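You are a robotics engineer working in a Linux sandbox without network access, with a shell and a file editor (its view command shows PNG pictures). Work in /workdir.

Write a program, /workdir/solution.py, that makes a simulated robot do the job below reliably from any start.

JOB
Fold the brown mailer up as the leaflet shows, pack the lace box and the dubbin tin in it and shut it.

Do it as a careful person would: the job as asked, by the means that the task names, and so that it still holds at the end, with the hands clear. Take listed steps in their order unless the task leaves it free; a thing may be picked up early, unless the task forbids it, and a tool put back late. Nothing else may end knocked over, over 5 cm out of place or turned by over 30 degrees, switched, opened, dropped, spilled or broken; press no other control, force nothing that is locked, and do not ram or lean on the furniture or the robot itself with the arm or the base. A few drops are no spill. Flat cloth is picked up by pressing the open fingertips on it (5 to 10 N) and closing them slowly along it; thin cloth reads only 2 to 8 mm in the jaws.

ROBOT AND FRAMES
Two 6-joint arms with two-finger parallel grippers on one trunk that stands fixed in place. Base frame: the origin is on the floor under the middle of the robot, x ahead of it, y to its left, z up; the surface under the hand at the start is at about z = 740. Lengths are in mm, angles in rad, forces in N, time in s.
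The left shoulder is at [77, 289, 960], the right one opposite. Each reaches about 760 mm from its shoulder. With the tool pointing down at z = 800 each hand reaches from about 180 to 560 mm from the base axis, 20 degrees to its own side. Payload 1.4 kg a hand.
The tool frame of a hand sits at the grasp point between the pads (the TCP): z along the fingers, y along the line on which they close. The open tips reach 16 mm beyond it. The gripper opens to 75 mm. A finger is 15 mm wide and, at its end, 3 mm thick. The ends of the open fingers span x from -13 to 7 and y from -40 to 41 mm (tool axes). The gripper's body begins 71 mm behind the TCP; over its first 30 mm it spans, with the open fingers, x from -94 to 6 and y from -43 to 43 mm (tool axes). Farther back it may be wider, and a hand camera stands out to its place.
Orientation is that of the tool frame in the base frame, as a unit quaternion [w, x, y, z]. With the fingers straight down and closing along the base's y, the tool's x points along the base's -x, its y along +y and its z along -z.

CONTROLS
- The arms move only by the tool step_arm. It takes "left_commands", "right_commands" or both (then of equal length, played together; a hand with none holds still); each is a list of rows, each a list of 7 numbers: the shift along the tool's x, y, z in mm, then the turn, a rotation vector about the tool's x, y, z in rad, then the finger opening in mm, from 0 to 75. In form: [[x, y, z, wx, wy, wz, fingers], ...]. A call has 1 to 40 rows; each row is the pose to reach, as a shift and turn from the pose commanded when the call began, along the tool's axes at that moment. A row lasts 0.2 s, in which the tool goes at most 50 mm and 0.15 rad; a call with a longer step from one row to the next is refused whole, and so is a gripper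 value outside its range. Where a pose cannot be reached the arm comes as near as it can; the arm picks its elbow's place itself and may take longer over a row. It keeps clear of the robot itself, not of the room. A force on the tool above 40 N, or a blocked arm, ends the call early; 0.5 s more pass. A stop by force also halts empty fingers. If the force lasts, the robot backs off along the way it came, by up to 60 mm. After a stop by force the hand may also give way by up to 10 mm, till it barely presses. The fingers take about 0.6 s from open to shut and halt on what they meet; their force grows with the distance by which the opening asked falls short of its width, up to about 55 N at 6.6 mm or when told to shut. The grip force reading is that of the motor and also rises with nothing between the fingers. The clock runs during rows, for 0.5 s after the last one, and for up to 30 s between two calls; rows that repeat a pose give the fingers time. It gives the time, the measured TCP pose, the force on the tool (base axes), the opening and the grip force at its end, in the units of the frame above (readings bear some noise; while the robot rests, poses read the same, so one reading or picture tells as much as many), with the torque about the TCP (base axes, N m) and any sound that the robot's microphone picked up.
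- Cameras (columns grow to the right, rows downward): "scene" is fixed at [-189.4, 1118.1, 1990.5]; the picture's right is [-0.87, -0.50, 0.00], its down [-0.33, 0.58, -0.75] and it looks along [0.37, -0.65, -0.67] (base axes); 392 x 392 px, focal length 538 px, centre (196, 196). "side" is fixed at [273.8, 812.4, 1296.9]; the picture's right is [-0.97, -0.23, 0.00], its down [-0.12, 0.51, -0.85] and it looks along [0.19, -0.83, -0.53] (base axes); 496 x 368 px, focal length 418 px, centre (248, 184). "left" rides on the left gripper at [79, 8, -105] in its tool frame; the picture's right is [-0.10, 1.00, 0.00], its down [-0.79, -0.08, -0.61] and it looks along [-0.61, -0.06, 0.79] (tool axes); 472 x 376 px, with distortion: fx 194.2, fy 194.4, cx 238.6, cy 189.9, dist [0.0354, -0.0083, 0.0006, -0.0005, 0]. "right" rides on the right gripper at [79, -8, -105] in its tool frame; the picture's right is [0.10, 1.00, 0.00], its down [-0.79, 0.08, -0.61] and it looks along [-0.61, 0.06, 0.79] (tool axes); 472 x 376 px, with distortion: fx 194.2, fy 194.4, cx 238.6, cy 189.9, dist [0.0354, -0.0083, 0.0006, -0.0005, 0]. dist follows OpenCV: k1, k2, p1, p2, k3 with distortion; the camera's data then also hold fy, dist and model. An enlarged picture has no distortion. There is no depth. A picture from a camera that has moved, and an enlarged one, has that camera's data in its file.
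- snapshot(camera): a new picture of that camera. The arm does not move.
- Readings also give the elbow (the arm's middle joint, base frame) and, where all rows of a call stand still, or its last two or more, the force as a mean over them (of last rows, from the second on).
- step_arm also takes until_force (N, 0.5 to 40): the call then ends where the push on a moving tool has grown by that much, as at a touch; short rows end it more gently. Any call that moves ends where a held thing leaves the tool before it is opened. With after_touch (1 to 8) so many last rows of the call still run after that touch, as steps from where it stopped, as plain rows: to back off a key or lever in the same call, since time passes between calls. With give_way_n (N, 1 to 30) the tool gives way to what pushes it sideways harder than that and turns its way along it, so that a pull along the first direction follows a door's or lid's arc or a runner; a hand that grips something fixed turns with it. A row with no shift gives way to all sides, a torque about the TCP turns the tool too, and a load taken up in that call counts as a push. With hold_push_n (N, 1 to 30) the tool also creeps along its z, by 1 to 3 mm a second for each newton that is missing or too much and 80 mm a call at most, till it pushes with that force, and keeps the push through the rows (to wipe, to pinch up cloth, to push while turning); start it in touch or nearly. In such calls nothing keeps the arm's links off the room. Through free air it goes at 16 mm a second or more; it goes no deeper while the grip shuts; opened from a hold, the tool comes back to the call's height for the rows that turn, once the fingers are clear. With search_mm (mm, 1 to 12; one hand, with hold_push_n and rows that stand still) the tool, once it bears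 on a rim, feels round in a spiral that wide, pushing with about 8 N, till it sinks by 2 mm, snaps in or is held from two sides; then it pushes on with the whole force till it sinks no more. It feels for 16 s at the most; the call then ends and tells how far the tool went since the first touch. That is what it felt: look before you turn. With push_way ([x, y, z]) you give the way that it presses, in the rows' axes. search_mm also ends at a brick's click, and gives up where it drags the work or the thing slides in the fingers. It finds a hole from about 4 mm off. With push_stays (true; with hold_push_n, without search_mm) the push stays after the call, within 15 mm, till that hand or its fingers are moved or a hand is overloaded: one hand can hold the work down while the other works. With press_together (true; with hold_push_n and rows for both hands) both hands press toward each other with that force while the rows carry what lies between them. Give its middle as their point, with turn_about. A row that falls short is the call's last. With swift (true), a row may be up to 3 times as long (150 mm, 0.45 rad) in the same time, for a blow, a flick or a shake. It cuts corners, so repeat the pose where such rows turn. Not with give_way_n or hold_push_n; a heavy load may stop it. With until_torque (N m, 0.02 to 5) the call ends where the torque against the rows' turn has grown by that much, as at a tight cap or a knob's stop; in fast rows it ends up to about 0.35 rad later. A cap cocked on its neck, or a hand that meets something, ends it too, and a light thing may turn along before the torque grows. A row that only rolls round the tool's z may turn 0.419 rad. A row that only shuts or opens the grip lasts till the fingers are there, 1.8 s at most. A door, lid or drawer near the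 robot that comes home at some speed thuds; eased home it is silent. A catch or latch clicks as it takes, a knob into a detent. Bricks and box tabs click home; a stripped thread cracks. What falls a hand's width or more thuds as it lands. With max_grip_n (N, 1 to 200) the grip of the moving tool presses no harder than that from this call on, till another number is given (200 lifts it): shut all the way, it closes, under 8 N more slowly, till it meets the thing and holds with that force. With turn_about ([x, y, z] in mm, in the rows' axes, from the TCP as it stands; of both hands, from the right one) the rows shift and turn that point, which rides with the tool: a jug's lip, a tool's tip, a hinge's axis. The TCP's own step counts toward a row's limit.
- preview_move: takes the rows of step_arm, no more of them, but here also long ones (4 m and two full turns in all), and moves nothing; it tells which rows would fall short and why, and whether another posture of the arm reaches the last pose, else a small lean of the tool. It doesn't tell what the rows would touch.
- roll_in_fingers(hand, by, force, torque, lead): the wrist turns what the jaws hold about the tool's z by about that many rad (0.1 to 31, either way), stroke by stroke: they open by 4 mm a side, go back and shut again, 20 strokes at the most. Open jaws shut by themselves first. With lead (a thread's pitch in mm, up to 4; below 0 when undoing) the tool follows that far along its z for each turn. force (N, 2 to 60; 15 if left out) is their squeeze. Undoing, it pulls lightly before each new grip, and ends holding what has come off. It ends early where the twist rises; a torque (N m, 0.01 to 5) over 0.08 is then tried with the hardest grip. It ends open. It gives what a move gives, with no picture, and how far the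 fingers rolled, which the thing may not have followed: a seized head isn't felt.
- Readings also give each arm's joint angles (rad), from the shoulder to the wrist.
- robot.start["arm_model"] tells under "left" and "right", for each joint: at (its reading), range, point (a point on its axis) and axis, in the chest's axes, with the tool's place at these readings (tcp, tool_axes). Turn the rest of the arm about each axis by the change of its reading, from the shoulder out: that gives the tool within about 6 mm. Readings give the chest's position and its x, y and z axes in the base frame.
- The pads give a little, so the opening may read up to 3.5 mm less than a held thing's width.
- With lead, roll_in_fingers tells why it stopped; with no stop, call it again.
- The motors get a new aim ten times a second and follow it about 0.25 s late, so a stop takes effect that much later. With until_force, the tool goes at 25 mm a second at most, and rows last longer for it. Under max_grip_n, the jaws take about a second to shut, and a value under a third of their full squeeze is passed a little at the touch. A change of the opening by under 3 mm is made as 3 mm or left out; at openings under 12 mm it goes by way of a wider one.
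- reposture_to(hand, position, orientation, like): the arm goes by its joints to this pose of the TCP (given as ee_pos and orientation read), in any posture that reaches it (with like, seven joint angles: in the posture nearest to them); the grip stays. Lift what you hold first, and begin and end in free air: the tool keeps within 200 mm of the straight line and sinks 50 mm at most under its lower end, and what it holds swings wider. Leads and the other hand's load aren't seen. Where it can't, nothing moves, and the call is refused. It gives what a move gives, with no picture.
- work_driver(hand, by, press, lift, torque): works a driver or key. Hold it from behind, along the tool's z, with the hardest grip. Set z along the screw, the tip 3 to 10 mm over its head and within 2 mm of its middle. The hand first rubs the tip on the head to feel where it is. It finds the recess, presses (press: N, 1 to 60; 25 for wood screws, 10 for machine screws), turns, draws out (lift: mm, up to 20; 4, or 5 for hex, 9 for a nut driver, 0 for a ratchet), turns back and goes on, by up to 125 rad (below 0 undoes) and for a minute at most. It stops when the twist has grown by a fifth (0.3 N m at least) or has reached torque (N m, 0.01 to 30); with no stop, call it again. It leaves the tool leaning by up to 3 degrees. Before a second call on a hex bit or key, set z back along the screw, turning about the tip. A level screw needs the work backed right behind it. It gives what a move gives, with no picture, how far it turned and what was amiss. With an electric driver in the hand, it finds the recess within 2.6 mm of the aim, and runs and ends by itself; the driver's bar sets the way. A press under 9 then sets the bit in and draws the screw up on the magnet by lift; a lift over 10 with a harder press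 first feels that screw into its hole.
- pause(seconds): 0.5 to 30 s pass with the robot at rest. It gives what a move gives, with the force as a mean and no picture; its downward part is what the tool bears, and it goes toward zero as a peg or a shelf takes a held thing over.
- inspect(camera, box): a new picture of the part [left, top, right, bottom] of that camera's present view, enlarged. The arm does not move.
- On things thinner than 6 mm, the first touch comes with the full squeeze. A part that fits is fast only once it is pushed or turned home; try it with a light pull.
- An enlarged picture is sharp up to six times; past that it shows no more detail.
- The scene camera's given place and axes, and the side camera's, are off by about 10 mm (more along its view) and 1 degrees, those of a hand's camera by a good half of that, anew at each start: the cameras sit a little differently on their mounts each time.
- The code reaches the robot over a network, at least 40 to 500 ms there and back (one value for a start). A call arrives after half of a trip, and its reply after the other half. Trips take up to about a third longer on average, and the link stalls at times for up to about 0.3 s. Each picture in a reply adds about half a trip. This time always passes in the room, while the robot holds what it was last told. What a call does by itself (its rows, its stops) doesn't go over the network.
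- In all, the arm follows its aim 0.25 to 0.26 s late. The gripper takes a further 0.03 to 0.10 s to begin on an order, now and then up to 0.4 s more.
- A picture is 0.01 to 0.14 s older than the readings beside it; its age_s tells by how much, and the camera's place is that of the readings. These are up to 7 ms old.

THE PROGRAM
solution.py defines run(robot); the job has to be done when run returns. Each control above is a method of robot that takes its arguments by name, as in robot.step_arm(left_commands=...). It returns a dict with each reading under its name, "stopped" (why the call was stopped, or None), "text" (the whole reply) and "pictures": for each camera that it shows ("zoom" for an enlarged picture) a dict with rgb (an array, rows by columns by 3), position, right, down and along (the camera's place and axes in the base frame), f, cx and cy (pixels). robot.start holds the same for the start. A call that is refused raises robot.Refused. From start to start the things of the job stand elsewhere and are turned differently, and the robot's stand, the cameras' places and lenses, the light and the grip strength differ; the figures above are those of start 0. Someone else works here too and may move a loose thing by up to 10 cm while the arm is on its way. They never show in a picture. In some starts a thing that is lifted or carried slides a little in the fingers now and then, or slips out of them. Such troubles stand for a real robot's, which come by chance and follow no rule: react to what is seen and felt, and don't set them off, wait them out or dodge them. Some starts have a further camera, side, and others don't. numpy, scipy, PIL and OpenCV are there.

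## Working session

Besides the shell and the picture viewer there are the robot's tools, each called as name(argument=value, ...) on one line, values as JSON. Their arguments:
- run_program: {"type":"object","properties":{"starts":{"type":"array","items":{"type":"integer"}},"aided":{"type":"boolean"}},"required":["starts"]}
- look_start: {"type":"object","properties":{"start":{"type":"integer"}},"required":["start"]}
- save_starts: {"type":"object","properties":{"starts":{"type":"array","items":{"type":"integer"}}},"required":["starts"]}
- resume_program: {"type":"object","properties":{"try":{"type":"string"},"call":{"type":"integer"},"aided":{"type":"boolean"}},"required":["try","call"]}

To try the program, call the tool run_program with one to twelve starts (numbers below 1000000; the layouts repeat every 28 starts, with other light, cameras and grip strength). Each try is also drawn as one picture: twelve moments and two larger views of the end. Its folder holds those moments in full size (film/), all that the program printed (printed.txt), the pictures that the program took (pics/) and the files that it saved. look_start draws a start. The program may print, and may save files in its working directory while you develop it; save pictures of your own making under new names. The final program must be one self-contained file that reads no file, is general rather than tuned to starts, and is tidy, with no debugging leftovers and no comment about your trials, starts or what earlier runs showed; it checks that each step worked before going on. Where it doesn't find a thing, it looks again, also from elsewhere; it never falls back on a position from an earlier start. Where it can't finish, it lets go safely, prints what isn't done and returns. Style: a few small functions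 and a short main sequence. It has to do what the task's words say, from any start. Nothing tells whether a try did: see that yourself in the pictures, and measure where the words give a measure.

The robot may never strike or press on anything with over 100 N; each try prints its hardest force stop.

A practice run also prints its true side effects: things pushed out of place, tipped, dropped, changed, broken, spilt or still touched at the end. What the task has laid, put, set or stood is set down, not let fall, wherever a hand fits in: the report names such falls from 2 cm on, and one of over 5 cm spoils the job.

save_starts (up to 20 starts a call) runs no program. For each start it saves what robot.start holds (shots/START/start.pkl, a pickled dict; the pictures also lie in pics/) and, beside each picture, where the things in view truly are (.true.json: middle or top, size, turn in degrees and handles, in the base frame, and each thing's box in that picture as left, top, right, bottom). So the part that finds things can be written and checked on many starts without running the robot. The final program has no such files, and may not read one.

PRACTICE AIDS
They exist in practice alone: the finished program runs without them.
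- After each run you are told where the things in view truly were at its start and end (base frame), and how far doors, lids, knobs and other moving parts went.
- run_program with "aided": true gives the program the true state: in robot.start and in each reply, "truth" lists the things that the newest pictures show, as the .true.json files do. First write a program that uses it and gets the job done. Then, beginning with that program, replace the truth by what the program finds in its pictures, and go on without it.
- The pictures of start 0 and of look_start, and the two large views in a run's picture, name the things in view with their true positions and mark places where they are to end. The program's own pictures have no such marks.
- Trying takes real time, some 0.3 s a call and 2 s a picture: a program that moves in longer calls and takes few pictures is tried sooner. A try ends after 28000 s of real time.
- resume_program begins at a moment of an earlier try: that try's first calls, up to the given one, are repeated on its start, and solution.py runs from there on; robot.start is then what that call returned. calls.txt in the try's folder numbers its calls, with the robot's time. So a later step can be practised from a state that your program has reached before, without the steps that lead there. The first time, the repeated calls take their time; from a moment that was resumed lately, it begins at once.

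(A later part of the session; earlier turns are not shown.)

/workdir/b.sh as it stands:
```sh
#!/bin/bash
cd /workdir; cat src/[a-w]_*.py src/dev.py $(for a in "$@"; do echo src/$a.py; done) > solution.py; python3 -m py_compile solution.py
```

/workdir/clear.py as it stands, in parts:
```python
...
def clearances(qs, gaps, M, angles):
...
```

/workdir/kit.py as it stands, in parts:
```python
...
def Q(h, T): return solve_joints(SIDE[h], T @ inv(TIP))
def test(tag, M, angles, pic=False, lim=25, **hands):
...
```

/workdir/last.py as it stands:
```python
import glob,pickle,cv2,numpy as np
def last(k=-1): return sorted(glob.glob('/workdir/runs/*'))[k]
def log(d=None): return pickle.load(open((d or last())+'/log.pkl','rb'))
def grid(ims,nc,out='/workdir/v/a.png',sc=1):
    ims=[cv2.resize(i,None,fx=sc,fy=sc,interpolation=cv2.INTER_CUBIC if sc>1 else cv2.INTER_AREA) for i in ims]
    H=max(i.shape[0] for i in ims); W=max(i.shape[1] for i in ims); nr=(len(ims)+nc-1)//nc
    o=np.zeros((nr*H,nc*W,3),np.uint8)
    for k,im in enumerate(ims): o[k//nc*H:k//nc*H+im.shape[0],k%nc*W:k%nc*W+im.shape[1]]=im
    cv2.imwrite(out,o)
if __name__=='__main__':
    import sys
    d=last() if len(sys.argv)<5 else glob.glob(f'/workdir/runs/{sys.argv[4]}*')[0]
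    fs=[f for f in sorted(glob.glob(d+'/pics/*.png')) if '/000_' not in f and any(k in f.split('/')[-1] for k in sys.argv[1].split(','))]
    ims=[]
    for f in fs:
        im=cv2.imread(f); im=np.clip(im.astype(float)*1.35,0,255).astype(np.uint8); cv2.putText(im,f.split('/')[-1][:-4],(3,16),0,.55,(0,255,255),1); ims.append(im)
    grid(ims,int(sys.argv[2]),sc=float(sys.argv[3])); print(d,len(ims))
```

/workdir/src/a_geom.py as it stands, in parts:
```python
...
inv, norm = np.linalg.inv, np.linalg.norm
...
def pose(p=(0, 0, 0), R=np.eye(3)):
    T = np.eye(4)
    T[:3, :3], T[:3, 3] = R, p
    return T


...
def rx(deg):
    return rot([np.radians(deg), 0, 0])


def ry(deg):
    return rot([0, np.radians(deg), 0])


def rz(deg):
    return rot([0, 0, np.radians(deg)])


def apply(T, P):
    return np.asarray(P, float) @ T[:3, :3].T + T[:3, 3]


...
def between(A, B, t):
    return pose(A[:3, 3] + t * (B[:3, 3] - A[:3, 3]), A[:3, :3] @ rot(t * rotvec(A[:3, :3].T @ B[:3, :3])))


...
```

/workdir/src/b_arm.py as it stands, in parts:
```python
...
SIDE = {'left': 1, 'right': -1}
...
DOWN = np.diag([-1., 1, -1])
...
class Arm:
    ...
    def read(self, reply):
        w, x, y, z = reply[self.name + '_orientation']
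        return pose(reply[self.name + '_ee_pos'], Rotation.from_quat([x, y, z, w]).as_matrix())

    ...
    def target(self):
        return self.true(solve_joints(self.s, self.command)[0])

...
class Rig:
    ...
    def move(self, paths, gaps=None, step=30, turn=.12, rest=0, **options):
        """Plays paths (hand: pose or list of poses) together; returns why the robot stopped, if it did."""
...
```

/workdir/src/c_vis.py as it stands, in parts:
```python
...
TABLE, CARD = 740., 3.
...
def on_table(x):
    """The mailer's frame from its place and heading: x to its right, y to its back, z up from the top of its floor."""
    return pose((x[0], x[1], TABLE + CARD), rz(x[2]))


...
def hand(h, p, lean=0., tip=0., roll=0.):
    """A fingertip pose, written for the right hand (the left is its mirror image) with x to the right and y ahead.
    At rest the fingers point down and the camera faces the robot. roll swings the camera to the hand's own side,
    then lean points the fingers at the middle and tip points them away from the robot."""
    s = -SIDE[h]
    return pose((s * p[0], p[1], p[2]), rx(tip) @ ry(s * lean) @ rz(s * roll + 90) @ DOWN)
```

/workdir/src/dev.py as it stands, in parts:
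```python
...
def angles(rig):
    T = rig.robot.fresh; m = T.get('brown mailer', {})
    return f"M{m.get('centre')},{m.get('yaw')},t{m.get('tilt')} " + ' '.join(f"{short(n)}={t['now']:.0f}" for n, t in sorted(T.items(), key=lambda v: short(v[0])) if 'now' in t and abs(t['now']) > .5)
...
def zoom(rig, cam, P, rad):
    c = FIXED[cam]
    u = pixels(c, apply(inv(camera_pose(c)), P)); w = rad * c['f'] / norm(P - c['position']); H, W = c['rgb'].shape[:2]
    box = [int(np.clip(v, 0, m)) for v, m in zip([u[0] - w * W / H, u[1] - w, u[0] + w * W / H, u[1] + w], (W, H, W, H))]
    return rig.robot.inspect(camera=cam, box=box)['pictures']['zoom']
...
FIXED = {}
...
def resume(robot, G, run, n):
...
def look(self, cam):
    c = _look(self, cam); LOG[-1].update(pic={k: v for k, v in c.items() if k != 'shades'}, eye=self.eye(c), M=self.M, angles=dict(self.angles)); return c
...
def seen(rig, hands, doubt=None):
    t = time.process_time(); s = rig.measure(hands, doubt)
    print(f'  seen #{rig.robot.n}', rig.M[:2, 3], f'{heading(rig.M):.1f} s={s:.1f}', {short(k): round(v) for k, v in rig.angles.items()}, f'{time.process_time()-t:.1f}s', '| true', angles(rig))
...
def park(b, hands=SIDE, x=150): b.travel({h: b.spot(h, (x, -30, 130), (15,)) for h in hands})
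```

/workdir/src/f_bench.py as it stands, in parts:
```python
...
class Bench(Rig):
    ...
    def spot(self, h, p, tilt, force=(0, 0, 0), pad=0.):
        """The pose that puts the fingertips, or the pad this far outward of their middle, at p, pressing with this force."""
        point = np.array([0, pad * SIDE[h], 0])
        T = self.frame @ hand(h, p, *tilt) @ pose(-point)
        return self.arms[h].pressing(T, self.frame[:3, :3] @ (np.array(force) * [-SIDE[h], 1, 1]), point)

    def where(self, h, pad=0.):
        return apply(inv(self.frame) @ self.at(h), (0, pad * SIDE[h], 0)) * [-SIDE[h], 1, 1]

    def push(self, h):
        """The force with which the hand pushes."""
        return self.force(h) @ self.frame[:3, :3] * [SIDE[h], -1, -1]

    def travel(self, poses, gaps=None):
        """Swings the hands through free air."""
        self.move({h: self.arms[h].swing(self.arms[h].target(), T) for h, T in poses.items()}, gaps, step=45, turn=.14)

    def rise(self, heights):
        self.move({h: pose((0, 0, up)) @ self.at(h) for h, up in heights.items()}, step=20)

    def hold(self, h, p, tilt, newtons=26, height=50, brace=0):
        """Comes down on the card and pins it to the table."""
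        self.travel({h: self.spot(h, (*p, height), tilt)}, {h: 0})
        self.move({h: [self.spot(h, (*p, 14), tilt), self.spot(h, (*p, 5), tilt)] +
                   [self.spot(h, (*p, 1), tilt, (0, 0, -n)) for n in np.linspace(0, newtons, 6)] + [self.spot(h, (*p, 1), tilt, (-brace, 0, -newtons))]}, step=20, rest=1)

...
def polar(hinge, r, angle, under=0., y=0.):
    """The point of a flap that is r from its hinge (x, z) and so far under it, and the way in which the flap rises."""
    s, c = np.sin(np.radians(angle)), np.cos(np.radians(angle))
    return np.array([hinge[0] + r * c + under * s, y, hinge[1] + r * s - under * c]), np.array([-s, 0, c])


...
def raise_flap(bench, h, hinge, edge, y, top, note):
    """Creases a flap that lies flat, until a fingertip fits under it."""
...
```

```bash
cd /workdir
python3 - <<'E'
s=open('src/c_vis.py').read()
s=s.replace("rx(tip) @ ry(s * lean) @ rz(s * roll + 90) @ DOWN","ry(s * lean) @ rx(tip) @ rz(s * roll + 90) @ DOWN").replace("then lean points the fingers at the middle and tip points them away from the robot.","then tip points the fingers away from the robot and lean points them at the middle.")
open('src/c_vis.py','w').write(s)
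E
cat > t.py <<'E'
exec(open('kit.py').read())
B=on_table([400,0,-90])
base={'front':80,'back':78,'lid':1,'tuck':25}
H=((15,0,0),(38,0,90),0)
for nm,sg in (('front',-1),('back',1)):
  for p,a in (((140,85),0),((136,55),20),((125,38),50),((105,28),85),((88,28),112),((76,36),135)):
    test(f'{nm} {p}',B,{**base,f'right {nm} ear':a},left=H,right=((p[0],sg*p[1],25),(50,0,90),0),lim=22)
ears={f'{h} {n} ear':78 for h in SIDE for n in ('front','back')}
for tip in (15,25):
  test('pad',B,{**base,**ears},left=H,right=((229,-10,-2),(8,tip),75,(0,-37.5,0)))
  for I,O,an in (((160,88),(160,88),(50,5,5)),((135,105),(185,63),(65,5,5)),((85,108),(135,66),(90,8,8)),((63,98),(113,56),(90,22,22)),((50,68),(100.5,26),(90,45,45)),((58,32),(100.5,24),(90,68,68)),((74,21),(100.5,21),(90,80,80)),((89,18),(100,18),(90,90,90))):
    I,O=np.array(I,float),np.array(O,float); g=norm(I-O); lean=np.degrees(np.arctan2(I[1]-O[1],O[0]-I[0])) if g else 45; c=(I+O)/2
    test(f'roll {I}',B,{**base,**ears,**dict(zip(('right outer','right top','right inner'),an))},left=H,right=((c[0],-10,c[1]),(lean,tip),g),lim=22)
E
python3 t.py
```

```text
front (140, 85) l0.98 r0.58 rfinger-right front ear=11 lwrist-tuck=14 lfinger-table=17 lwrist-lid=19
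front (136, 55) l0.98 r0.68 rfinger-right front ear=-1 lwrist-tuck=14 lfinger-table=17 lwrist-lid=19
front (125, 38) l0.98 r0.69 rfinger-right front ear=-1 lwrist-tuck=14 lfinger-table=17 lwrist-lid=19
front (105, 28) l0.98 r0.70 rfinger-right front ear=4 lwrist-tuck=14 lfinger-table=17 lwrist-lid=19
front (88, 28) l0.98 r0.72 rfinger-right front ear=5 lwrist-tuck=14 lfinger-table=17 lwrist-lid=19
front (76, 36) l0.98 r0.73 rfinger-right front ear=4 lwrist-tuck=14 lfinger-table=17 lwrist-lid=19 rfinger-front=20
back (140, 85) l0.98 r0.66 rfinger-right wing=-1 rbody-right wing=5 rfinger-right back ear=9 lwrist-tuck=14 lfinger-table=17 lwrist-lid=19
back (136, 55) l0.98 r0.67 rfinger-right back ear=-1 rbody-right wing=1 rfinger-right wing=4 lwrist-tuck=14 lfinger-table=17 lwrist-lid=19
back (125, 38) l0.98 r0.68 rfinger-right back ear=-1 rbody-right wing=5 lwrist-tuck=14 lfinger-table=17 rfinger-right wing=18 lwrist-lid=19
back (105, 28) l0.98 r0.69 rfinger-right back ear=4 rbody-right wing=10 lwrist-tuck=14 lfinger-table=17 lwrist-lid=19
back (88, 28) l0.98 r0.70 rfinger-right back ear=5 rbody-right wing=7 lwrist-tuck=14 lfinger-table=17 rbody-lid=18 lwrist-lid=19
back (76, 36) l0.98 r0.71 rbody-right wing=-1 rfinger-right back ear=5 rbody-lid=8 lwrist-tuck=14 rfinger-right wing=14 lfinger-table=17
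pad l0.98 r0.90 lwrist-tuck=14 lfinger-table=17 lwrist-lid=19 rfinger-table=19 lbody-left back ear=22 lbody-left front ear=22
roll [160.  88.] l0.98 r0.79 rfinger-right inner=-1 lwrist-tuck=14 lfinger-table=17 lwrist-lid=19
roll [135. 105.] l0.98 r0.86 rfinger-right inner=-0 lwrist-tuck=14 lfinger-table=17 lwrist-lid=19
roll [ 85. 108.] l0.98 r0.86 rfinger-right inner=6 lwrist-tuck=14 lfinger-table=17 lwrist-lid=19
roll [63. 98.] l0.98 r0.86 rfinger-right inner=9 lwrist-tuck=14 lfinger-table=17 lwrist-lid=19 rfinger-right front ear=19
roll [50. 68.] l0.98 r0.85 rfinger-right front ear=3 rfinger-right back ear=10 rfinger-right outer=10 rfinger-right inner=11 lwrist-tuck=14 lfinger-table=17
roll [58. 32.] l0.98 r1.10 rfinger-right front ear=-1 rfinger-right outer=3 rfinger-right back ear=5 rfinger-right top=8 rfinger-right inner=8 lwrist-tuck=14
roll [74. 21.] l0.98 r1.07 rfinger-right front ear=-1 rfinger-right outer=1 rfinger-right top=1 rfinger-right back ear=4 rfinger-right inner=6 lwrist-tuck=14
roll [89. 18.] l0.98 r1.09 rfinger-right front ear=-1 rfinger-right outer=0 rfinger-right top=0 rfinger-right inner=1 rfinger-right back ear=3 lwrist-tuck=14
pad l0.98 r0.70 lwrist-tuck=14 lfinger-table=17 rfinger-table=17 lwrist-lid=19 lbody-left back ear=22 lbody-left front ear=22
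roll [160.  88.] l0.98 r0.63 rfinger-right inner=-1 lwrist-tuck=14 lfinger-table=17 lwrist-lid=19
roll [135. 105.] l0.98 r0.65 rfinger-right inner=-0 lwrist-tuck=14 lfinger-table=17 lwrist-lid=19
roll [ 85. 108.] l0.98 r0.66 rfinger-right inner=5 lwrist-tuck=14 lfinger-table=17 lwrist-lid=19
roll [63. 98.] l0.98 r0.67 rfinger-right inner=7 lwrist-tuck=14 lfinger-table=17 rfinger-right front ear=17 lwrist-lid=19 rfinger-right top=21
roll [50. 68.] l0.98 r0.66 rfinger-right front ear=3 rfinger-right outer=8 rfinger-right inner=9 rfinger-right back ear=14 lwrist-tuck=14 lfinger-table=17
roll [58. 32.] l0.98 r0.91 rfinger-right front ear=-1 rfinger-right outer=3 rfinger-right inner=7 rfinger-right top=8 rfinger-right back ear=11 lwrist-tuck=14
roll [74. 21.] l0.98 r1.01 rfinger-right front ear=-1 rfinger-right outer=1 rfinger-right top=1 rfinger-right inner=5 rfinger-right back ear=10 lwrist-tuck=14
roll [89. 18.] l0.98 r0.99 rfinger-right front ear=-1 rfinger-right outer=0 rfinger-right top=0 rfinger-right inner=1 rfinger-right back ear=9 lwrist-tuck=14
```

```bash
cd /workdir && cat > t.py <<'E'
exec(open('kit.py').read())
B=on_table([400,0,-90])
base={'front':80,'back':78,'lid':1,'tuck':25}
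H=((15,-10,0),(38,0,90),0)
def cl(p,a,ear,nm='back',skip=('ear','finger-table')):
    qs={}; 
    qs['right'],m=Q('right',B@hand('right',p,*a)); qs['left'],_=Q('left',B@hand('left',H[0],*H[1]))
    d=clearances(qs,{'left':0,'right':0},B,{**base,f'right {nm} ear':ear}); d['reach']=m*100
    e=d[f'rfinger-right {nm} ear'] if ear or 1 else 0
    v,k=min((v,k) for k,v in d.items() if not any(s in k for s in skip) and not (k[0]=='l'))
    return f'{v:.0f}{k[1:3]}-{k.split("-")[-1][-5:]}/{e:.0f}'
for a in ((50,0,90),(50,0,115),(50,0,130),(55,0,120),(55,0,135),(50,10,110),(45,15,100),(45,20,90),(45,10,120),(40,15,120),(55,15,60),(55,10,0),(55,25,0)):
    print(a,[cl((*p,25),a,e) for p,e in (((138,85),0),((136,55),20),((125,38),50),((105,28),85),((88,28),112),((76,36),135))])
E
python3 t.py
```

```text
(50, 0, 90) ['-1fi- wing/9', '1bo- wing/-1', '5bo- wing/-1', '10bo- wing/4', '7bo- wing/5', '-1bo- wing/5']
(50, 0, 115) ['3fi- wing/1', '21bo- wing/-1', '25bo- wing/-1', '22bo- wing/4', '14bo- wing/8', '3bo- wing/11']
(50, 0, 130) ['-4ea-reach/-1', '-2ea-reach/-1', '4ea-reach/0', '13ea-reach/5', '14bo- wing/11', '5bo- wing/10']
(55, 0, 120) ['11ea-reach/0', '13ea-reach/-1', '19ea-reach/-1', '28bo- wing/6', '18bo- wing/11', '5bo- wing/11']
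(55, 0, 135) ['-16ea-reach/-1', '-14ea-reach/0', '-8ea-reach/-1', '2ea-reach/7', '10ea-reach/14', '7bo- wing/10']
(50, 10, 110) ['7fi- wing/0', '29bo- wing/-1', '37bo- wing/-1', '36bo- wing/4', '29bo- wing/8', '17bo- wing/11']
(45, 15, 100) ['-0fi- wing/-0', '24bo- wing/-1', '35bo- wing/-1', '38bo- wing/0', '34bo- wing/6', '23bo- wing/8']
(45, 20, 90) ['-1fi- wing/1', '22bo- wing/-1', '36bo- wing/-1', '38ca-table/-0', '38fi-back/6', '29fi-back/8']
(45, 10, 120) ['9bo- wing/-1', '30bo- wing/-1', '36bo- wing/-1', '33bo- wing/1', '26bo- wing/7', '17bo- wing/12']
(40, 15, 120) ['9bo- wing/-0', '31bo- wing/-1', '38bo- wing/-1', '37bo- wing/-1', '34bo- wing/5', '26fi-back/11']
(55, 15, 60) ['6fi- wing/5', '12ca-table/-1', '12ca-table/4', '11bo- wing/8', '-1bo- wing/10', '-1bo- wing/7']
(55, 10, 0) ['40bo-table/6', '40bo-table/0', '35bo- wing/5', '16bo- wing/13', '0bo- wing/12', '-1fi- wing/5']
(55, 25, 0) ['36bo-table/-0', '36bo-table/-1', '36bo-table/1', '30fi- wing/11', '16fi- wing/17', '4fi- wing/11']
```

```bash
cd /workdir && cat >> t.py <<'E'
print()
P=(((136,85),0),((134,55),20),((123,38),50),((103,28),85),((86,28),112),((72,36),135))
for A in (((55,5,0),(55,15,0),(55,25,0),(55,35,10),(52,35,30),(50,35,40)),((55,10,0),(55,15,0),(55,25,10),(50,30,30),(47,30,50),(45,30,60)),[(55,25,20)]*6,[(55,30,30)]*6,[(55,35,20)]*6,[(50,35,30)]*6):
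    print([cl((*p,25),a,e) for (p,e),a in zip(P,A)])
for a in ((50,0,90),(55,10,0),(55,0,30),(50,0,60),(55,25,20)):
    print(a,[cl((p[0],-p[1],25),a,e,'front') for p,e in P])
E
python3 t.py | tail -11
```

```text
['38bo- wing/7', '39bo-table/0', '36bo-table/-1', '25ca-table/7', '11ca-table/12', '8ca-table/9']
['39bo- wing/5', '39bo-table/0', '33fi- wing/-1', '23ca-table/9', '18ca-table/7', '21bo- wing/6']
['29ca-table/-1', '29ca-table/-1', '27fi- wing/-1', '20fi- wing/10', '12fi- wing/12', '-1fi- wing/7']
['14ca-table/-0', '14ca-table/-1', '14ca-table/-1', '14ca-table/9', '14ca-table/12', '6fi- wing/9']
['16ca-table/-1', '16ca-table/-1', '16ca-table/0', '16ca-table/8', '16ca-table/15', '16ca-table/11']
['14ca-table/-1', '14ca-table/-1', '14ca-table/-1', '14ca-table/8', '14ca-table/11', '14ca-table/9']
(50, 0, 90) ['29ca-table/10', '29ca-table/-1', '29ca-table/-0', '29ca-table/2', '29ca-table/3', '18fi-front/1']
(55, 10, 0) ['40bo-table/1', '40bo-table/1', '40fi-front/4', '32fi-front/13', '26fi-front/9', '17fi-front/3']
(55, 0, 30) ['42ca-table/-1', '42ca-table/-0', '40fi- wing/1', '21fi- wing/7', '15bo- wing/12', '15bo- wing/6']
(50, 0, 60) ['33ca-table/1', '33ca-table/-1', '33ca-table/-0', '27bo- wing/2', '27bo- wing/7', '18fi-front/7']
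(55, 25, 20) ['21ca-tform/7', '29ca-table/0', '29ca-table/5', '27fi-front/12', '17fi-front/6', '2fi-front/-1']
```

```bash
cd /workdir && cat > src/g_fold.py <<'E'
# ---------------------------------------------------------------- folding

AXIS = -CARD / 2


def sweep(bench, h, arc, hinge=59, y=0, tilt=(53,), step=12, rest=0):
    """Leads the shut fingertips round a crease; the arc lists radius, angle and the crease's moment in N mm."""
    path = []
    for r, angle, moment in arc:
        p, up = polar((hinge, AXIS), r, angle, np.interp(angle, [0, 30, 100, 140], [0, 4.5, 4.5, 1]), y)
        path.append(bench.spot(h, p, tilt, up * moment / r))
    bench.move({h: path}, step=step, rest=rest)


def overfold(bench, h, first, y):
    """Folds a wall far past upright, so that it springs back to about upright."""
    sweep(bench, h, [(49, angle, 260) for angle in np.linspace(first, 132, 8)] + [(49, 146, 500)], y=y, rest=10)
    note(bench, 'overfold', h)  #dev
    sweep(bench, h, [(49, angle, 0) for angle in (140, 120, 100, 80, 60)], y=y, step=20)
    bench.move({h: [bench.spot(h, (150, y, 45), (50,)), bench.spot(h, (200, y, 120), (30,))]})


def fold_back(bench):
    """The fingertips go under the tuck and raise lid and back wall as one; then they fold the wall alone."""
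    h = 'left'
    bench.hold('right', (35, 0), (55,), height=70)
    bench.travel({h: bench.spot(h, (305, 0, 40), (53,))}, {h: 0})
    bench.move({h: bench.spot(h, (300, 0, 3), (53,))}, step=12)
    sweep(bench, h, [(222, 1, 0), (218, 8, 0), (210, 15, 100), (200, 25, 200), (192, 35, 260)] +
          [(187, angle, 260) for angle in np.linspace(47, 126, 7)], rest=8)
    sweep(bench, h, [(190, angle, 0) for angle in (108, 90, 72, 55)], step=25)
    bench.move({h: [bench.spot(h, p, (53,)) for p in ((190, 0, 110), (150, 0, 30), (115, 0, 22))]}, step=20)
    overfold(bench, h, 50, 0)
    bench.move({'right': [bench.spot('right', p, (55,)) for p in ((35, 0, 3), (60, 0, 40), (160, 0, 110))]})


def fold_front(bench):
    h = 'right'
    bench.travel({'left': bench.spot('left', (100, -10, 280), (0, 20))})
    bench.move({'left': [bench.spot('left', p, (0, 20)) for p in ((5, -10, 270), (5, -10, 60))]})
    bench.hold('left', (26, -10), (3, 20), 20, 30)
    note(bench, 'held', 'left')  #dev
    bench.travel({h: bench.spot(h, (140, -25, 45), (53,))}, {h: 0})
    bench.move({h: [bench.spot(h, p, (53,)) for p in ((130, -25, 4), (112, -25, 4))]}, step=12)
    overfold(bench, h, 22, -25)
    bench.move({'left': [bench.spot('left', p, (0, 20)) for p in ((26, -10, 3), (10, -10, 40), (0, -10, 110))]})


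def turn_round(bench, place):
    """Takes the front wall between the left fingers and turns the mailer till its lid is away from the robot."""
    h, lean = 'left', 90 - bench.angles['front']
    x = -59 - 36 * np.tan(np.radians(lean))
    bench.travel({h: bench.spot(h, (x, -35, 100), (-lean,)), 'right': bench.spot('right', (300, -30, 160), (20,))}, {h: 30})
    bench.move({h: bench.spot(h, (x, -35, 35), (-lean,))}, step=15, rest=1)
    bench.move({}, {h: 0}, rest=6, max_grip_n=25)
    note(bench, 'pinched', h)  #dev
    grip, goal = inv(bench.M) @ bench.arms[h].target(), on_table([*place, -90])
    bench.move({h: [pose((0, 0, 1)) @ between(bench.M, goal, t) @ grip for t in np.linspace(.1, 1, 10)]}, turn=.1, rest=2)
    bench.M = goal
    bench.move({}, {h: 30}, rest=2, max_grip_n=200)
    bench.rise({h: 80})


def pin_floor(bench, h, brace=0):
    bench.hold(h, (15, -8), (38, 0, 90), 24, 100, brace)


def fold_ears(bench, h):
    """One fingertip leads each ear round its crease."""
    way = [(136, 85), (134, 55), (123, 36), (103, 26), (84, 27), (69, 36)]
    for ear, s, tilts in (('front', -1, [(50, 0, 90)] * 6), ('back', 1, [(55, 10, 0), (55, 15, 0), (55, 25, 10), (50, 30, 30), (47, 30, 50), (45, 30, 60)])):
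        bench.travel({h: bench.spot(h, (190, s * 85, 70), tilts[0])}, {h: 0})
        bench.move({h: [bench.spot(h, (170, s * 85, 25), tilts[0]), bench.spot(h, (136, s * 85, 25), tilts[0])]}, step=15)
        for (x, y), tilt in list(zip(way, tilts))[1:]:
            bench.move({h: bench.spot(h, (x, s * y, 25), tilt)}, step=10, rest=1)
            note(bench, f'{ear} ear {x} {y}', h)  #dev
        bench.move({}, {h: 0}, rest=6)
        bench.move({h: [bench.spot(h, p, tilts[-1]) for p in ((85, s * 24, 25), (120, s * 20, 30), (135, s * 15, 80), (190, 0, 110))]}, step=15)
        note(bench, f'{ear} ear off', h)  #dev


E
cat >> src/dev.py <<'E'
PEEK = [0]
def note(b, tag, h=None, pad=0):
    if PEEK[0]:
        zoom(b, 'side' if 'side' in FIXED else 'scene', apply(b.M, (0, 10, 60)), PEEK[0])
    elif h: b.look(h)
    print(tag, f'#{b.robot.n}', *((b.where(h, pad), 'F', b.push(h), f"g{b.reply[h + '_finger_gap']:.0f}") if h else ()), angles(b) if hasattr(b.robot, 'fresh') else '')
E
cat > src/x12.py <<'E'
def main(robot, G):
    b, M = resume(robot, G, '031', 86); b.angles = {'front': 24, 'tuck': 25}; PEEK[0] = 200
    fold_back(b); note(b, 'back done')
    fold_front(b); note(b, 'front done')
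    b.angles.update(front=80, back=78, lid=1); seen(b, (L, R), {'back': 6, 'lid': 4, 'front': 6})
    turn_round(b, (400, 0)); note(b, 'turned')
    park(b, x=200); seen(b, (L, R), {'back': 6, 'lid': 4, 'front': 6})
E
./b.sh x12
```

```text
(no output)
```

resume_program(try="031_start0", call=86, aided=true)

```text
start 0: the program ran to its end; ended at 188 s after 29 calls; force stops 0; side effects: none; picture: runs/037_start0/film.png
truly, at the start (base frame, mm): brown mailer middle [411.0, -49.0, 741.0], turned -98.0 degrees; lace box middle [647.0, -268.0, 748.0], turned -96.0 degrees; brown mailer inside top [415.0, -50.0, 743.0], turned -98.0 degrees; dubbin tin middle [428.0, 370.0, 749.0], turned 167.0 degrees; brown mailer left front ear middle [340.0, 84.0, 741.0], turned to -0.0 degrees (shut 90.0, open 0.0); brown mailer left wall top middle [435.0, 114.0, 741.0], turned to 0.0 degrees (shut 90.0, open 0.0); brown mailer left outer wall middle [430.0, 80.0, 741.0], turned to -0.0 degrees (shut 90.0, open 0.0); brown mailer left inner wall middle [440.0, 148.0, 741.0], turned to 0.0 degrees (shut 90.0, open 0.0); brown mailer front wall middle [322.0, -36.0, 741.0], turned to 0.0 degrees (shut 90.0, open 0.0); brown mailer left back ear middle [517.0, 58.0, 741.0], turned to 0.0 degrees (shut 90.0, open 0.0); brown mailer back wall middle [501.0, -62.0, 741.0], turned to -0.0 degrees (shut 90.0, open 0.0); brown mailer right front ear middle [305.0, -156.0, 741.0], turned to -0.0 degrees (shut 90.0, open 0.0); brown mailer right inner wall middle [382.0, -246.0, 741.0], turned to 0.0 degrees (shut 90.0, open 0.0); brown mailer left lid wing middle [605.0, 34.0, 741.0], turned to 0.0 degrees (shut 90.0, open 0.0); brown mailer right outer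 wall middle [392.0, -178.0, 741.0], turned to -0.0 degrees (shut 90.0, open 0.0); brown mailer right wall top middle [387.0, -212.0, 741.0], turned to 0.0 degrees (shut 90.0, open 0.0)
truly, at the end (base frame, mm): brown mailer middle [372.0, -38.0, 741.0], turned 0.0 degrees; lace box middle [647.0, -268.0, 748.0], turned -96.0 degrees; brown mailer inside top [372.0, -34.0, 743.0], turned 0.0 degrees; dubbin tin middle [428.0, 370.0, 749.0], turned 167.0 degrees; brown mailer lid middle [372.0, 54.0, 858.0], turned to 0.8 degrees (shut 90.0, open 0.0); brown mailer back wall middle [372.0, 30.0, 772.0], turned to 74.0 degrees (shut 90.0, open 0.0); brown mailer front wall middle [371.0, -103.0, 772.0], turned to 79.6 degrees (shut 90.0, open 0.0); brown mailer tuck flap middle [372.0, 64.0, 940.0], turned to 25.6 degrees (shut 90.0, open 0.0); brown mailer left lid wing middle [262.0, 54.0, 858.0], turned to 0.1 degrees (shut 90.0, open 0.0); brown mailer left back ear middle [251.0, 30.0, 770.0], turned to -0.5 degrees (shut 90.0, open 0.0); brown mailer right lid wing middle [482.0, 53.0, 858.0], turned to 0.1 degrees (shut 90.0, open 0.0); brown mailer left front ear middle [251.0, -106.0, 770.0], turned to -9.3 degrees (shut 90.0, open 0.0); brown mailer left outer wall middle [242.0, -37.0, 741.0], turned to -0.0 degrees (shut 90.0, open 0.0); brown mailer right back ear middle [493.0, 29.0, 770.0], turned to -0.5 degrees (shut 90.0, open 0.0); brown mailer right front ear middle [492.0, -107.0, 770.0], turned to -9.3 degrees (shut 90.0, open 0.0); brown mailer right outer wall middle [502.0, -39.0, 742.0], turned to 0.0 degrees (shut 90.0, open 0.0)
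truly, parts that move: brown mailer left front ear turns from 90 (shut) to 0 (open) degrees: -0 at the start, -26.7 to -0 on the way, -9.3 at the end; brown mailer left wall top turns from 90 (shut) to 0 (open) degrees: 0 at the start, 0 to 0 on the way, -0 at the end; brown mailer left outer wall turns from 90 (shut) to 0 (open) degrees: -0 at the start, -0 to -0 on the way, -0 at the end; brown mailer left inner wall turns from 90 (shut) to 0 (open) degrees: 0 at the start, 0 to 0 on the way, -0 at the end; brown mailer front wall turns from 90 (shut) to 0 (open) degrees: 0 at the start, 0 to 146.2 on the way, 79.6 at the end; brown mailer left back ear turns from 90 (shut) to 0 (open) degrees: 0 at the start, -14.3 to 0.2 on the way, -0.5 at the end; brown mailer back wall turns from 90 (shut) to 0 (open) degrees: -0 at the start, -0.1 to 141.7 on the way, 74 at the end; brown mailer right front ear turns from 90 (shut) to 0 (open) degrees: -0 at the start, -26.7 to -0 on the way, -9.3 at the end
overfold #96 [19.9 -1.5 27.1] F [-6.8 -0.6 -7.2] g0 M[372.0, -38.0, 741.0],0.0,t0 bw=142 fw=18 l=1 lbe=-14 rbe=-14 tf=26
back done #100 M[372.0, -38.0, 742.0],0.0,t0 bw=74 fw=18 l=1 tf=26
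held #105 [ 26.1 -10.    2.5] F [ -1.1   1.2 -28.1] g0 M[372.0, -38.0, 741.0],0.0,t0 bw=74 fw=18 l=1
overfold #109 [ 19.4 -25.9  26.8] F [-9.3 -0.1 -8.6] g0 M[372.0, -38.0, 741.0],0.0,t0 bw=74 fw=146 l=1 lfe=-27 rfe=-27
front done #113 M[372.0, -38.0, 741.0],0.0,t0 bw=74 fw=80 l=1 lfe=-9 rfe=-9 tf=26
  seen #115 [366.2 -32.3] 0.7 s=1.9 {'f': 80, 't': 25, 'b': 74, 'l': 2} 0.5s | true M[372.0, -38.0, 741.0],0.0,t0 bw=74 fw=80 l=1 lfe=-9 rfe=-9 tf=26
^^^^^^^^^^^^^^^^^^^^^^^^^^^^^^^^^^^^^^^^^^^^^^^^^^^^^^^^^^^^^^^^^^^^^^^^^^^^^^^^
  File "solution.py", line 556, in travel
    self.move({h: self.arms[h].swing(self.arms[h].target(), T) for h, T in poses.items()}, gaps, step=45, turn=.14)
    ~~~~~~~~~^^^^^^^^^^^^^^^^^^^^^^^^^^^^^^^^^^^^^^^^^^^^^^^^^^^^^^^^^^^^^^^^^^^^^^^^^^^^^^^^^^^^^^^^^^^^^^^^^^^^^^
  File "solution.py", line 213, in move
    rows[h] = [arm.aim(T) for T in path] or [arm.command]
               ~~~~~~~^^^
  File "solution.py", line 161, in aim
    raise Failed(f'the {self.name} hand cannot reach {np.round(T[:3, 3])} {np.round(q, 2)}')
<run_path>.Failed: the left hand cannot reach [339. -81. 844.] [0.9 1.2 0.5 1.5 1.7 1. ]
```

```bash
cd /workdir && cat > t.py <<'E'
exec(open('kit.py').read())
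base={'front':85,'back':78,'lid':1,'tuck':25}
for A in ((360,-25),(372,-30),(385,-50),(312,-40)):
  for a in ((0,0),(0,15),(5,15)):
    for y in (-35,35):
      print(A,a,y,[round(Q('left',on_table([*A,-90])@hand('left',(-62,y,z),*a))[1],2) for z in (100,35)], round(Q('left',on_table([400,0,-180])@hand('left',(-62,y,35),*a))[1],2))
E
python3 t.py
```

```text
(360, -25) (0, 0) -35 [np.float64(0.21), np.float64(0.43)] 0.71
(360, -25) (0, 0) 35 [np.float64(-0.49), np.float64(-0.38)] 0.54
(360, -25) (0, 15) -35 [np.float64(0.52), np.float64(0.73)] 1.0
(360, -25) (0, 15) 35 [np.float64(0.24), np.float64(0.43)] 0.9
(360, -25) (5, 15) -35 [np.float64(0.66), np.float64(0.87)] 0.89
(360, -25) (5, 15) 35 [np.float64(0.45), np.float64(0.6)] 0.8
(372, -30) (0, 0) -35 [np.float64(0.09), np.float64(0.31)] 0.71
(372, -30) (0, 0) 35 [np.float64(-0.58), np.float64(-0.48)] 0.54
(372, -30) (0, 15) -35 [np.float64(0.49), np.float64(0.69)] 1.0
(372, -30) (0, 15) 35 [np.float64(0.05), np.float64(0.29)] 0.9
(372, -30) (5, 15) -35 [np.float64(0.63), np.float64(0.84)] 0.89
(372, -30) (5, 15) 35 [np.float64(0.32), np.float64(0.49)] 0.8
(385, -50) (0, 0) -35 [np.float64(-0.4), np.float64(-0.22)] 0.71
(385, -50) (0, 0) 35 [np.float64(-0.78), np.float64(-0.67)] 0.54
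(385, -50) (0, 15) -35 [np.float64(0.32), np.float64(0.49)] 1.0
(385, -50) (0, 15) 35 [np.float64(-0.42), np.float64(-0.31)] 0.9
(385, -50) (5, 15) -35 [np.float64(0.52), np.float64(0.66)] 0.89
(385, -50) (5, 15) 35 [np.float64(-0.12), np.float64(0.2)] 0.8
(312, -40) (0, 0) -35 [np.float64(0.3), np.float64(0.5)] 0.71
(312, -40) (0, 0) 35 [np.float64(-0.33), np.float64(0.09)] 0.54
(312, -40) (0, 15) -35 [np.float64(0.53), np.float64(0.74)] 1.0
(312, -40) (0, 15) 35 [np.float64(0.43), np.float64(0.58)] 0.9
(312, -40) (5, 15) -35 [np.float64(0.67), np.float64(0.88)] 0.89
(312, -40) (5, 15) 35 [np.float64(0.58), np.float64(0.74)] 0.8
```

```bash
cd /workdir && python3 - <<'E'
s=open('src/g_fold.py').read()
s=s.replace("""    h, lean = 'left', 90 - bench.angles['front']
    x = -59 - 36 * np.tan(np.radians(lean))
    bench.travel({h: bench.spot(h, (x, -35, 100), (-lean,)), 'right': bench.spot('right', (300, -30, 160), (20,))}, {h: 30})
    bench.move({h: bench.spot(h, (x, -35, 35), (-lean,))}, step=15, rest=1)
    bench.move({}, {h: 0}, rest=6, max_grip_n=25)
""","""    h, tilt = 'left', (0, 15)
    bench.travel({h: bench.spot(h, (-70, -35, 100), tilt), 'right': bench.spot('right', (300, -30, 160), (20,))}, {h: 45})
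    bench.move({h: [bench.spot(h, p, tilt) for p in ((-70, -35, 50), (-61, -35, 38))]}, step=15, rest=1)
    bench.move({}, {h: 0}, rest=6, max_grip_n=25)
""").replace("bench.move({}, {h: 30}, rest=2, max_grip_n=200)","bench.move({}, {h: 45}, rest=2, max_grip_n=200)")
open('src/g_fold.py','w').write(s)
E
cat > src/x12.py <<'E'
def main(robot, G):
    b, M = resume(robot, G, '037', 115); PEEK[0] = 200
    b.angles.update(front=80, back=74, lid=1); seen(b, (L, R), {'back': 6, 'lid': 4, 'front': 6})
    turn_round(b, (400, 0)); note(b, 'turned')
    park(b, x=200); seen(b, (L, R), {'back': 6, 'lid': 4, 'front': 6})
    pin_floor(b, L); note(b, 'pinned', L)
    fold_ears(b, R)
E
./b.sh x12
```

```text
(no output)
```

resume_program(try="037_start0", call=115, aided=true)

```text
start 0: the program ran to its end; ended at 257 s after 46 calls; force stops 0; side effects: mailer is still touched; picture: runs/038_start0/film.png
truly, at the start (base frame, mm): brown mailer middle [411.0, -49.0, 741.0], turned -98.0 degrees; lace box middle [647.0, -268.0, 748.0], turned -96.0 degrees; brown mailer inside top [415.0, -50.0, 743.0], turned -98.0 degrees; dubbin tin middle [428.0, 370.0, 749.0], turned 167.0 degrees; brown mailer left front ear middle [340.0, 84.0, 741.0], turned to -0.0 degrees (shut 90.0, open 0.0); brown mailer left wall top middle [435.0, 114.0, 741.0], turned to 0.0 degrees (shut 90.0, open 0.0); brown mailer left outer wall middle [430.0, 80.0, 741.0], turned to -0.0 degrees (shut 90.0, open 0.0); brown mailer left inner wall middle [440.0, 148.0, 741.0], turned to 0.0 degrees (shut 90.0, open 0.0); brown mailer front wall middle [322.0, -36.0, 741.0], turned to 0.0 degrees (shut 90.0, open 0.0); brown mailer left back ear middle [517.0, 58.0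, 741.0], turned to 0.0 degrees (shut 90.0, open 0.0); brown mailer back wall middle [501.0, -62.0, 741.0], turned to -0.0 degrees (shut 90.0, open 0.0); brown mailer right front ear middle [305.0, -156.0, 741.0], turned to -0.0 degrees (shut 90.0, open 0.0); brown mailer right inner wall middle [382.0, -246.0, 741.0], turned to 0.0 degrees (shut 90.0, open 0.0); brown mailer left lid wing middle [605.0, 34.0, 741.0], turned to 0.0 degrees (shut 90.0, open 0.0); brown mailer right outer wall middle [392.0, -178.0, 741.0], turned to -0.0 degrees (shut 90.0, open 0.0); brown mailer right wall top middle [387.0, -212.0, 741.0], turned to 0.0 degrees (shut 90.0, open 0.0)
truly, at the end (base frame, mm): brown mailer middle [402.0, -13.0, 741.0], turned -90.0 degrees; lace box middle [647.0, -268.0, 748.0], turned -96.0 degrees; brown mailer inside top [406.0, -13.0, 743.0], turned -90.0 degrees; dubbin tin middle [428.0, 370.0, 749.0], turned 167.0 degrees; brown mailer front wall middle [333.0, -13.0, 771.0], turned to 72.1 degrees (shut 90.0, open 0.0); brown mailer back wall middle [474.0, -14.0, 770.0], turned to 65.8 degrees (shut 90.0, open 0.0); brown mailer left outer wall middle [402.0, 117.0, 741.0], turned to 0.0 degrees (shut 90.0, open 0.0); brown mailer left front ear middle [330.0, 108.0, 769.0], turned to -9.3 degrees (shut 90.0, open 0.0); brown mailer right inner wall middle [401.0, -212.0, 742.0], turned to 0.0 degrees (shut 90.0, open 0.0); brown mailer left back ear middle [474.0, 108.0, 769.0], turned to -0.5 degrees (shut 90.0, open 0.0); brown mailer right wall top middle [401.0, -178.0, 742.0], turned to -0.0 degrees (shut 90.0, open 0.0); brown mailer right front ear middle [356.0, -119.0, 778.0], turned to 64.8 degrees (shut 90.0, open 0.0); brown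 mailer left wall top middle [402.0, 152.0, 742.0], turned to 0.0 degrees (shut 90.0, open 0.0); brown mailer right back ear middle [450.0, -116.0, 779.0], turned to 72.8 degrees (shut 90.0, open 0.0); brown mailer right outer wall middle [401.0, -143.0, 742.0], turned to 0.2 degrees (shut 90.0, open 0.0); brown mailer right lid wing middle [510.0, -124.0, 852.0], turned to 0.1 degrees (shut 90.0, open 0.0)
truly, parts that move: brown mailer left front ear turns from 90 (shut) to 0 (open) degrees: -0 at the start, -26.7 to -0 on the way, -9.3 at the end; brown mailer left wall top turns from 90 (shut) to 0 (open) degrees: 0 at the start, 0 to 0 on the way, 0 at the end; brown mailer left outer wall turns from 90 (shut) to 0 (open) degrees: -0 at the start, -0 to -0 on the way, 0 at the end; brown mailer left inner wall turns from 90 (shut) to 0 (open) degrees: 0 at the start, 0 to 0 on the way, -0 at the end; brown mailer front wall turns from 90 (shut) to 0 (open) degrees: 0 at the start, 0 to 146.2 on the way, 72.1 at the end; brown mailer left back ear turns from 90 (shut) to 0 (open) degrees: 0 at the start, -14.3 to 0.2 on the way, -0.5 at the end; brown mailer back wall turns from 90 (shut) to 0 (open) degrees: -0 at the start, -0 to 141.7 on the way, 65.8 at the end; brown mailer right front ear turns from 90 (shut) to 0 (open) degrees: -0 at the start, -26.7 to 136.7 on the way, 64.8 at the end
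  seen #117 [366.1 -32.5] 0.8 s=1.9 {'f': 80, 't': 25, 'b': 74, 'l': 2} 0.5s | true M[372.0, -38.0, 741.0],0.0,t0 bw=74 fw=80 l=1 lfe=-9 rfe=-9 tf=26
pinched #121 [-60.2 -34.9  39.2] F [ 1.   0.2 -0.2] g3 M[371.0, -38.0, 742.0],0.0,t0 bw=71 fw=88 l=1 lfe=-9 rfe=-9
turned #125 M[402.0, -13.0, 741.0],-90.0,t0 bw=65 fw=80 lfe=-9 rfe=-9 tf=26
  seen #128 [399.5  -5.1] -89.1 s=0.9 {'f': 79, 't': 25, 'b': 66, 'l': -4} 0.8s | true M[402.0, -13.0, 741.0],-90.0,t0 lfe=-9 rfe=-9
pinned #131 [ 16.2 -11.4  -0.4] F [ -4.1  -0.5 -27.9] g0 M[402.0, -13.0, 741.0],-90.0,t0 bw=65 fw=80 lfe=-9 rfe=-9
front ear 134 55 #135 [133.2 -59.   25. ] F [ 0.2  1.9 -1.8] g0 M[402.0, -13.0, 741.0],-90.0,t0 bw=65 fw=87 lfe=-9 rfe=11
front ear 123 36 #137 [123.7 -41.1  23.6] F [-0.9  1.7  0.4] g0 M[402.0, -13.0, 741.0],-90.0,t0 bw=65 fw=91 lfe=-9 rfe=38
front ear 103 26 #139 [105.1 -27.7  24.7] F [-1.8 -0.6 -0.3] g0 M[402.0, -13.0, 741.0],-90.0,t0 bw=65 fw=84 lfe=-9 rfe=80
front ear 84 27 #141 [ 84.4 -26.7  24. ] F [-1.8 -0.5 -0.7] g0 M[402.0, -13.0, 741.0],-90.0,t0 bw=65 fw=75 lfe=-9 rfe=112
front ear 69 36 #143 [ 69.1 -33.8  23.3] F [-0.4 -1.7  1.5] g0 M[402.0, -13.0, 741.0],-90.0,t0 bw=65 fw=72 lfe=-9 rfe=137
front ear off #146 [190.8   0.1 108.9] F [1.  0.6 0.2] g0 M[402.0, -13.0, 741.0],-90.0,t0 bw=65 fw=72 lfe=-9 rfe=75
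back ear 134 55 #150 [134.1  58.6  24.6] F [-0.  -3.   0.1] g0 M[402.0, -13.0, 741.0],-90.0,t0 bw=80 fw=72 lfe=-9 rbe=23 rfe=75
back ear 123 36 #152 [124.7  39.7  23.6] F [-0.8 -1.3  0.7] g0 M[402.0, -13.0, 741.0],-90.0,t0 bw=80 fw=72 lfe=-9 rbe=49 rfe=75
back ear 103 26 #154 [105.1  28.2  23.1] F [-0.6 -0.8 -0.4] g0 M[402.0, -13.0, 741.0],-90.0,t0 bw=80 fw=72 lfe=-9 rbe=78 rfe=75
back ear 84 27 #156 [85.4 24.6 21.7] F [-0.5  0.7  1.3] g0 M[402.0, -13.0, 741.0],-90.0,t0 bw=70 fw=72 lfe=-9 rbe=108 rfe=75
back ear 69 36 #158 [69.  35.6 25. ] F [-0.2  0.7 -0. ] g0 M[402.0, -13.0, 741.0],-90.0,t0 bw=66 fw=72 lfe=-9 rbe=132 rfe=75
back ear off #161 [190.7   0.8 108.4] F [-0.2 -0.1  1. ] g0 M[402.0, -13.0, 741.0],-90.0,t0 bw=66 fw=72 lfe=-9 rbe=73 rfe=65
```

```bash
cd /workdir && python3 last.py zoom 4 .75
```

```text
/workdir/runs/038_start0 15
```

View /workdir/v/a.png

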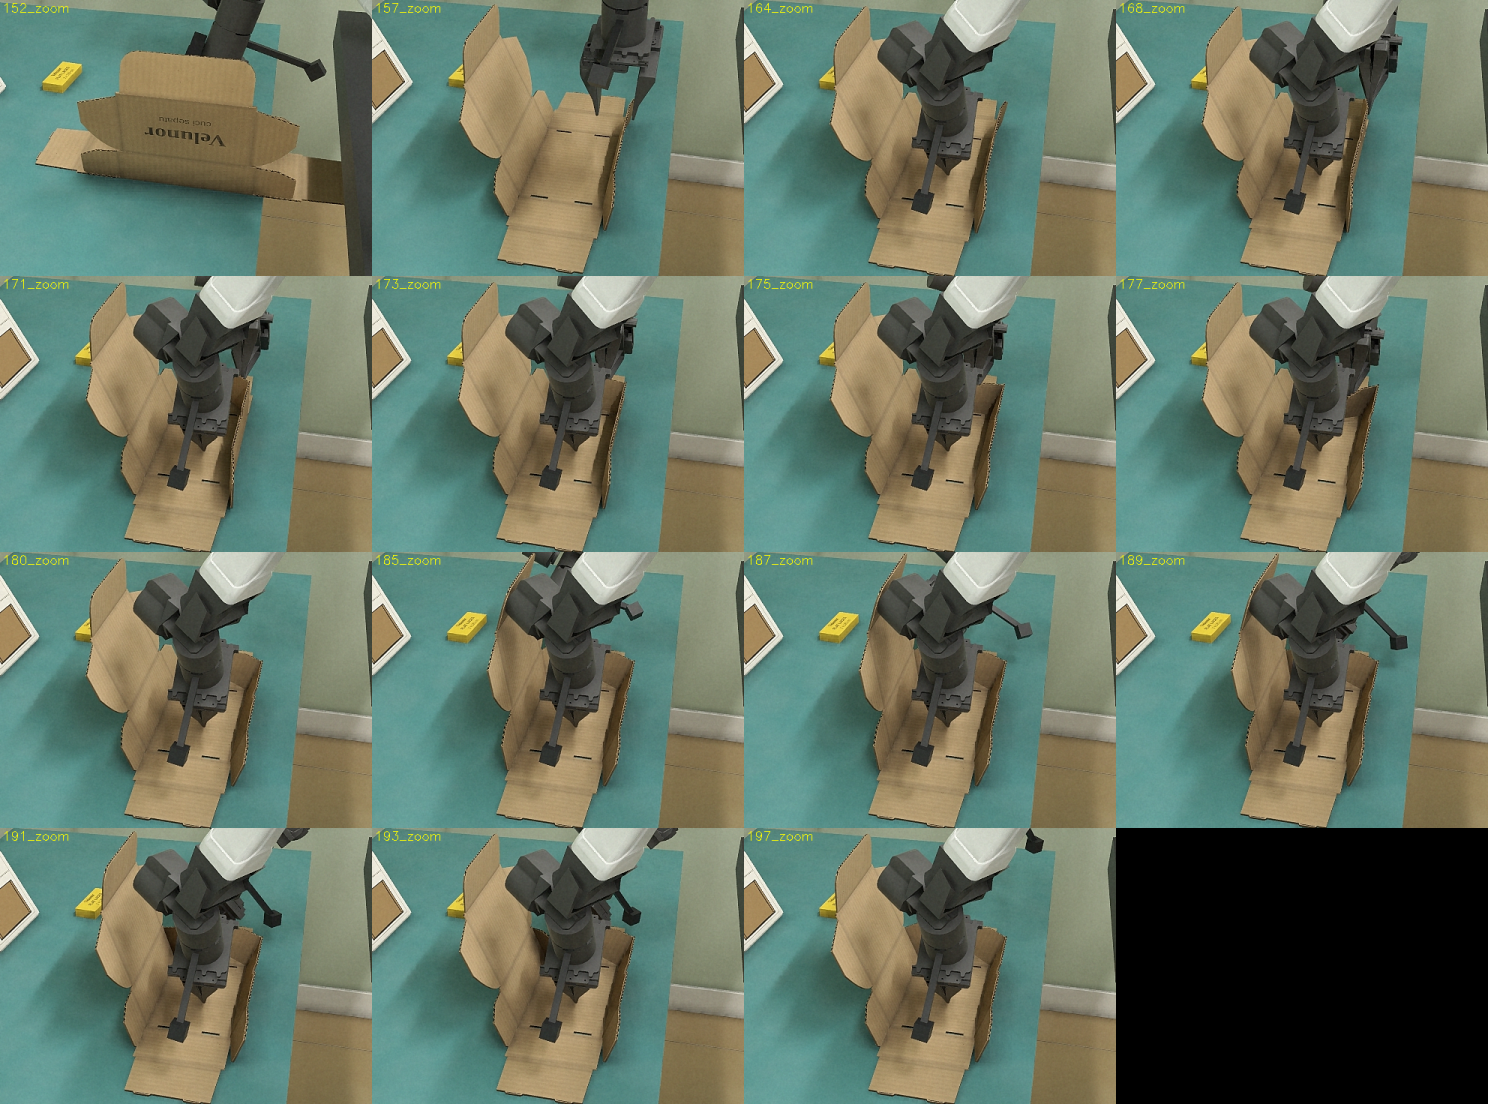

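```bash
cd /workdir
cat >> src/g_fold.py <<'E'
def straddle(bench, h, inner, outer, rest=0):
    """Puts the two fingertips at these places (x, z) on either side of a side wall."""
    inner, outer = np.array(inner, float), np.array(outer, float)
    (x, z), (dx, dz) = (inner + outer) / 2, outer - inner
    bench.move({h: bench.spot(h, (x, -10, z), (np.degrees(np.arctan2(-dz, dx)), 20))}, {h: min(75, np.hypot(dx, dz))}, step=8, turn=.08, rest=rest)
    note(bench, f'jaw {inner} {outer}', h)  #dev


def roll_side(bench, h):
    """Raises the outer wall and rolls the inner wall over the ears until its tabs click."""
    bench.travel({h: bench.spot(h, (245, -10, 45), (50, 20))}, {h: 0})
    bench.move({h: bench.spot(h, (240, -10, 4), (50, 20))}, step=12)
    sweep(bench, h, [(108, angle, 150) for angle in (3, 12, 25, 40, 55, 65)], 98.3, -10, (50, 20))
    note(bench, 'swept', h)  #dev
    for inner, outer in (((128, 108), (178, 66)), ((100, 110), (150, 68)), ((80, 107), (130, 65)), ((65, 97), (115, 55)), ((55, 82), (105, 40)),
                         ((50, 66), (100.5, 26)), ((50, 50), (100.5, 24)), ((58, 33), (100.5, 24)), ((72, 22), (100.5, 21)), ((88, 19), (100, 19))):
        straddle(bench, h, inner, outer)
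    bench.move({}, {h: 4}, rest=5)
    note(bench, 'pinched', h)  #dev
    bench.move({}, {h: 35}, rest=3)
    note(bench, 'opened', h)  #dev
    bench.rise({h: 80})


E
cat > src/x13.py <<'E'
def main(robot, G):
    b, M = resume(robot, G, '038', 160); PEEK[0] = 0
    raise_flap(b, R, 165, 229, -5, 55, lambda t: note(b, t, R, 37.5))
    note(b, 'raised', R); PEEK[0] = 170
    roll_side(b, R); note(b, 'done', R)
E
./b.sh x13
```

```text
(no output)
```

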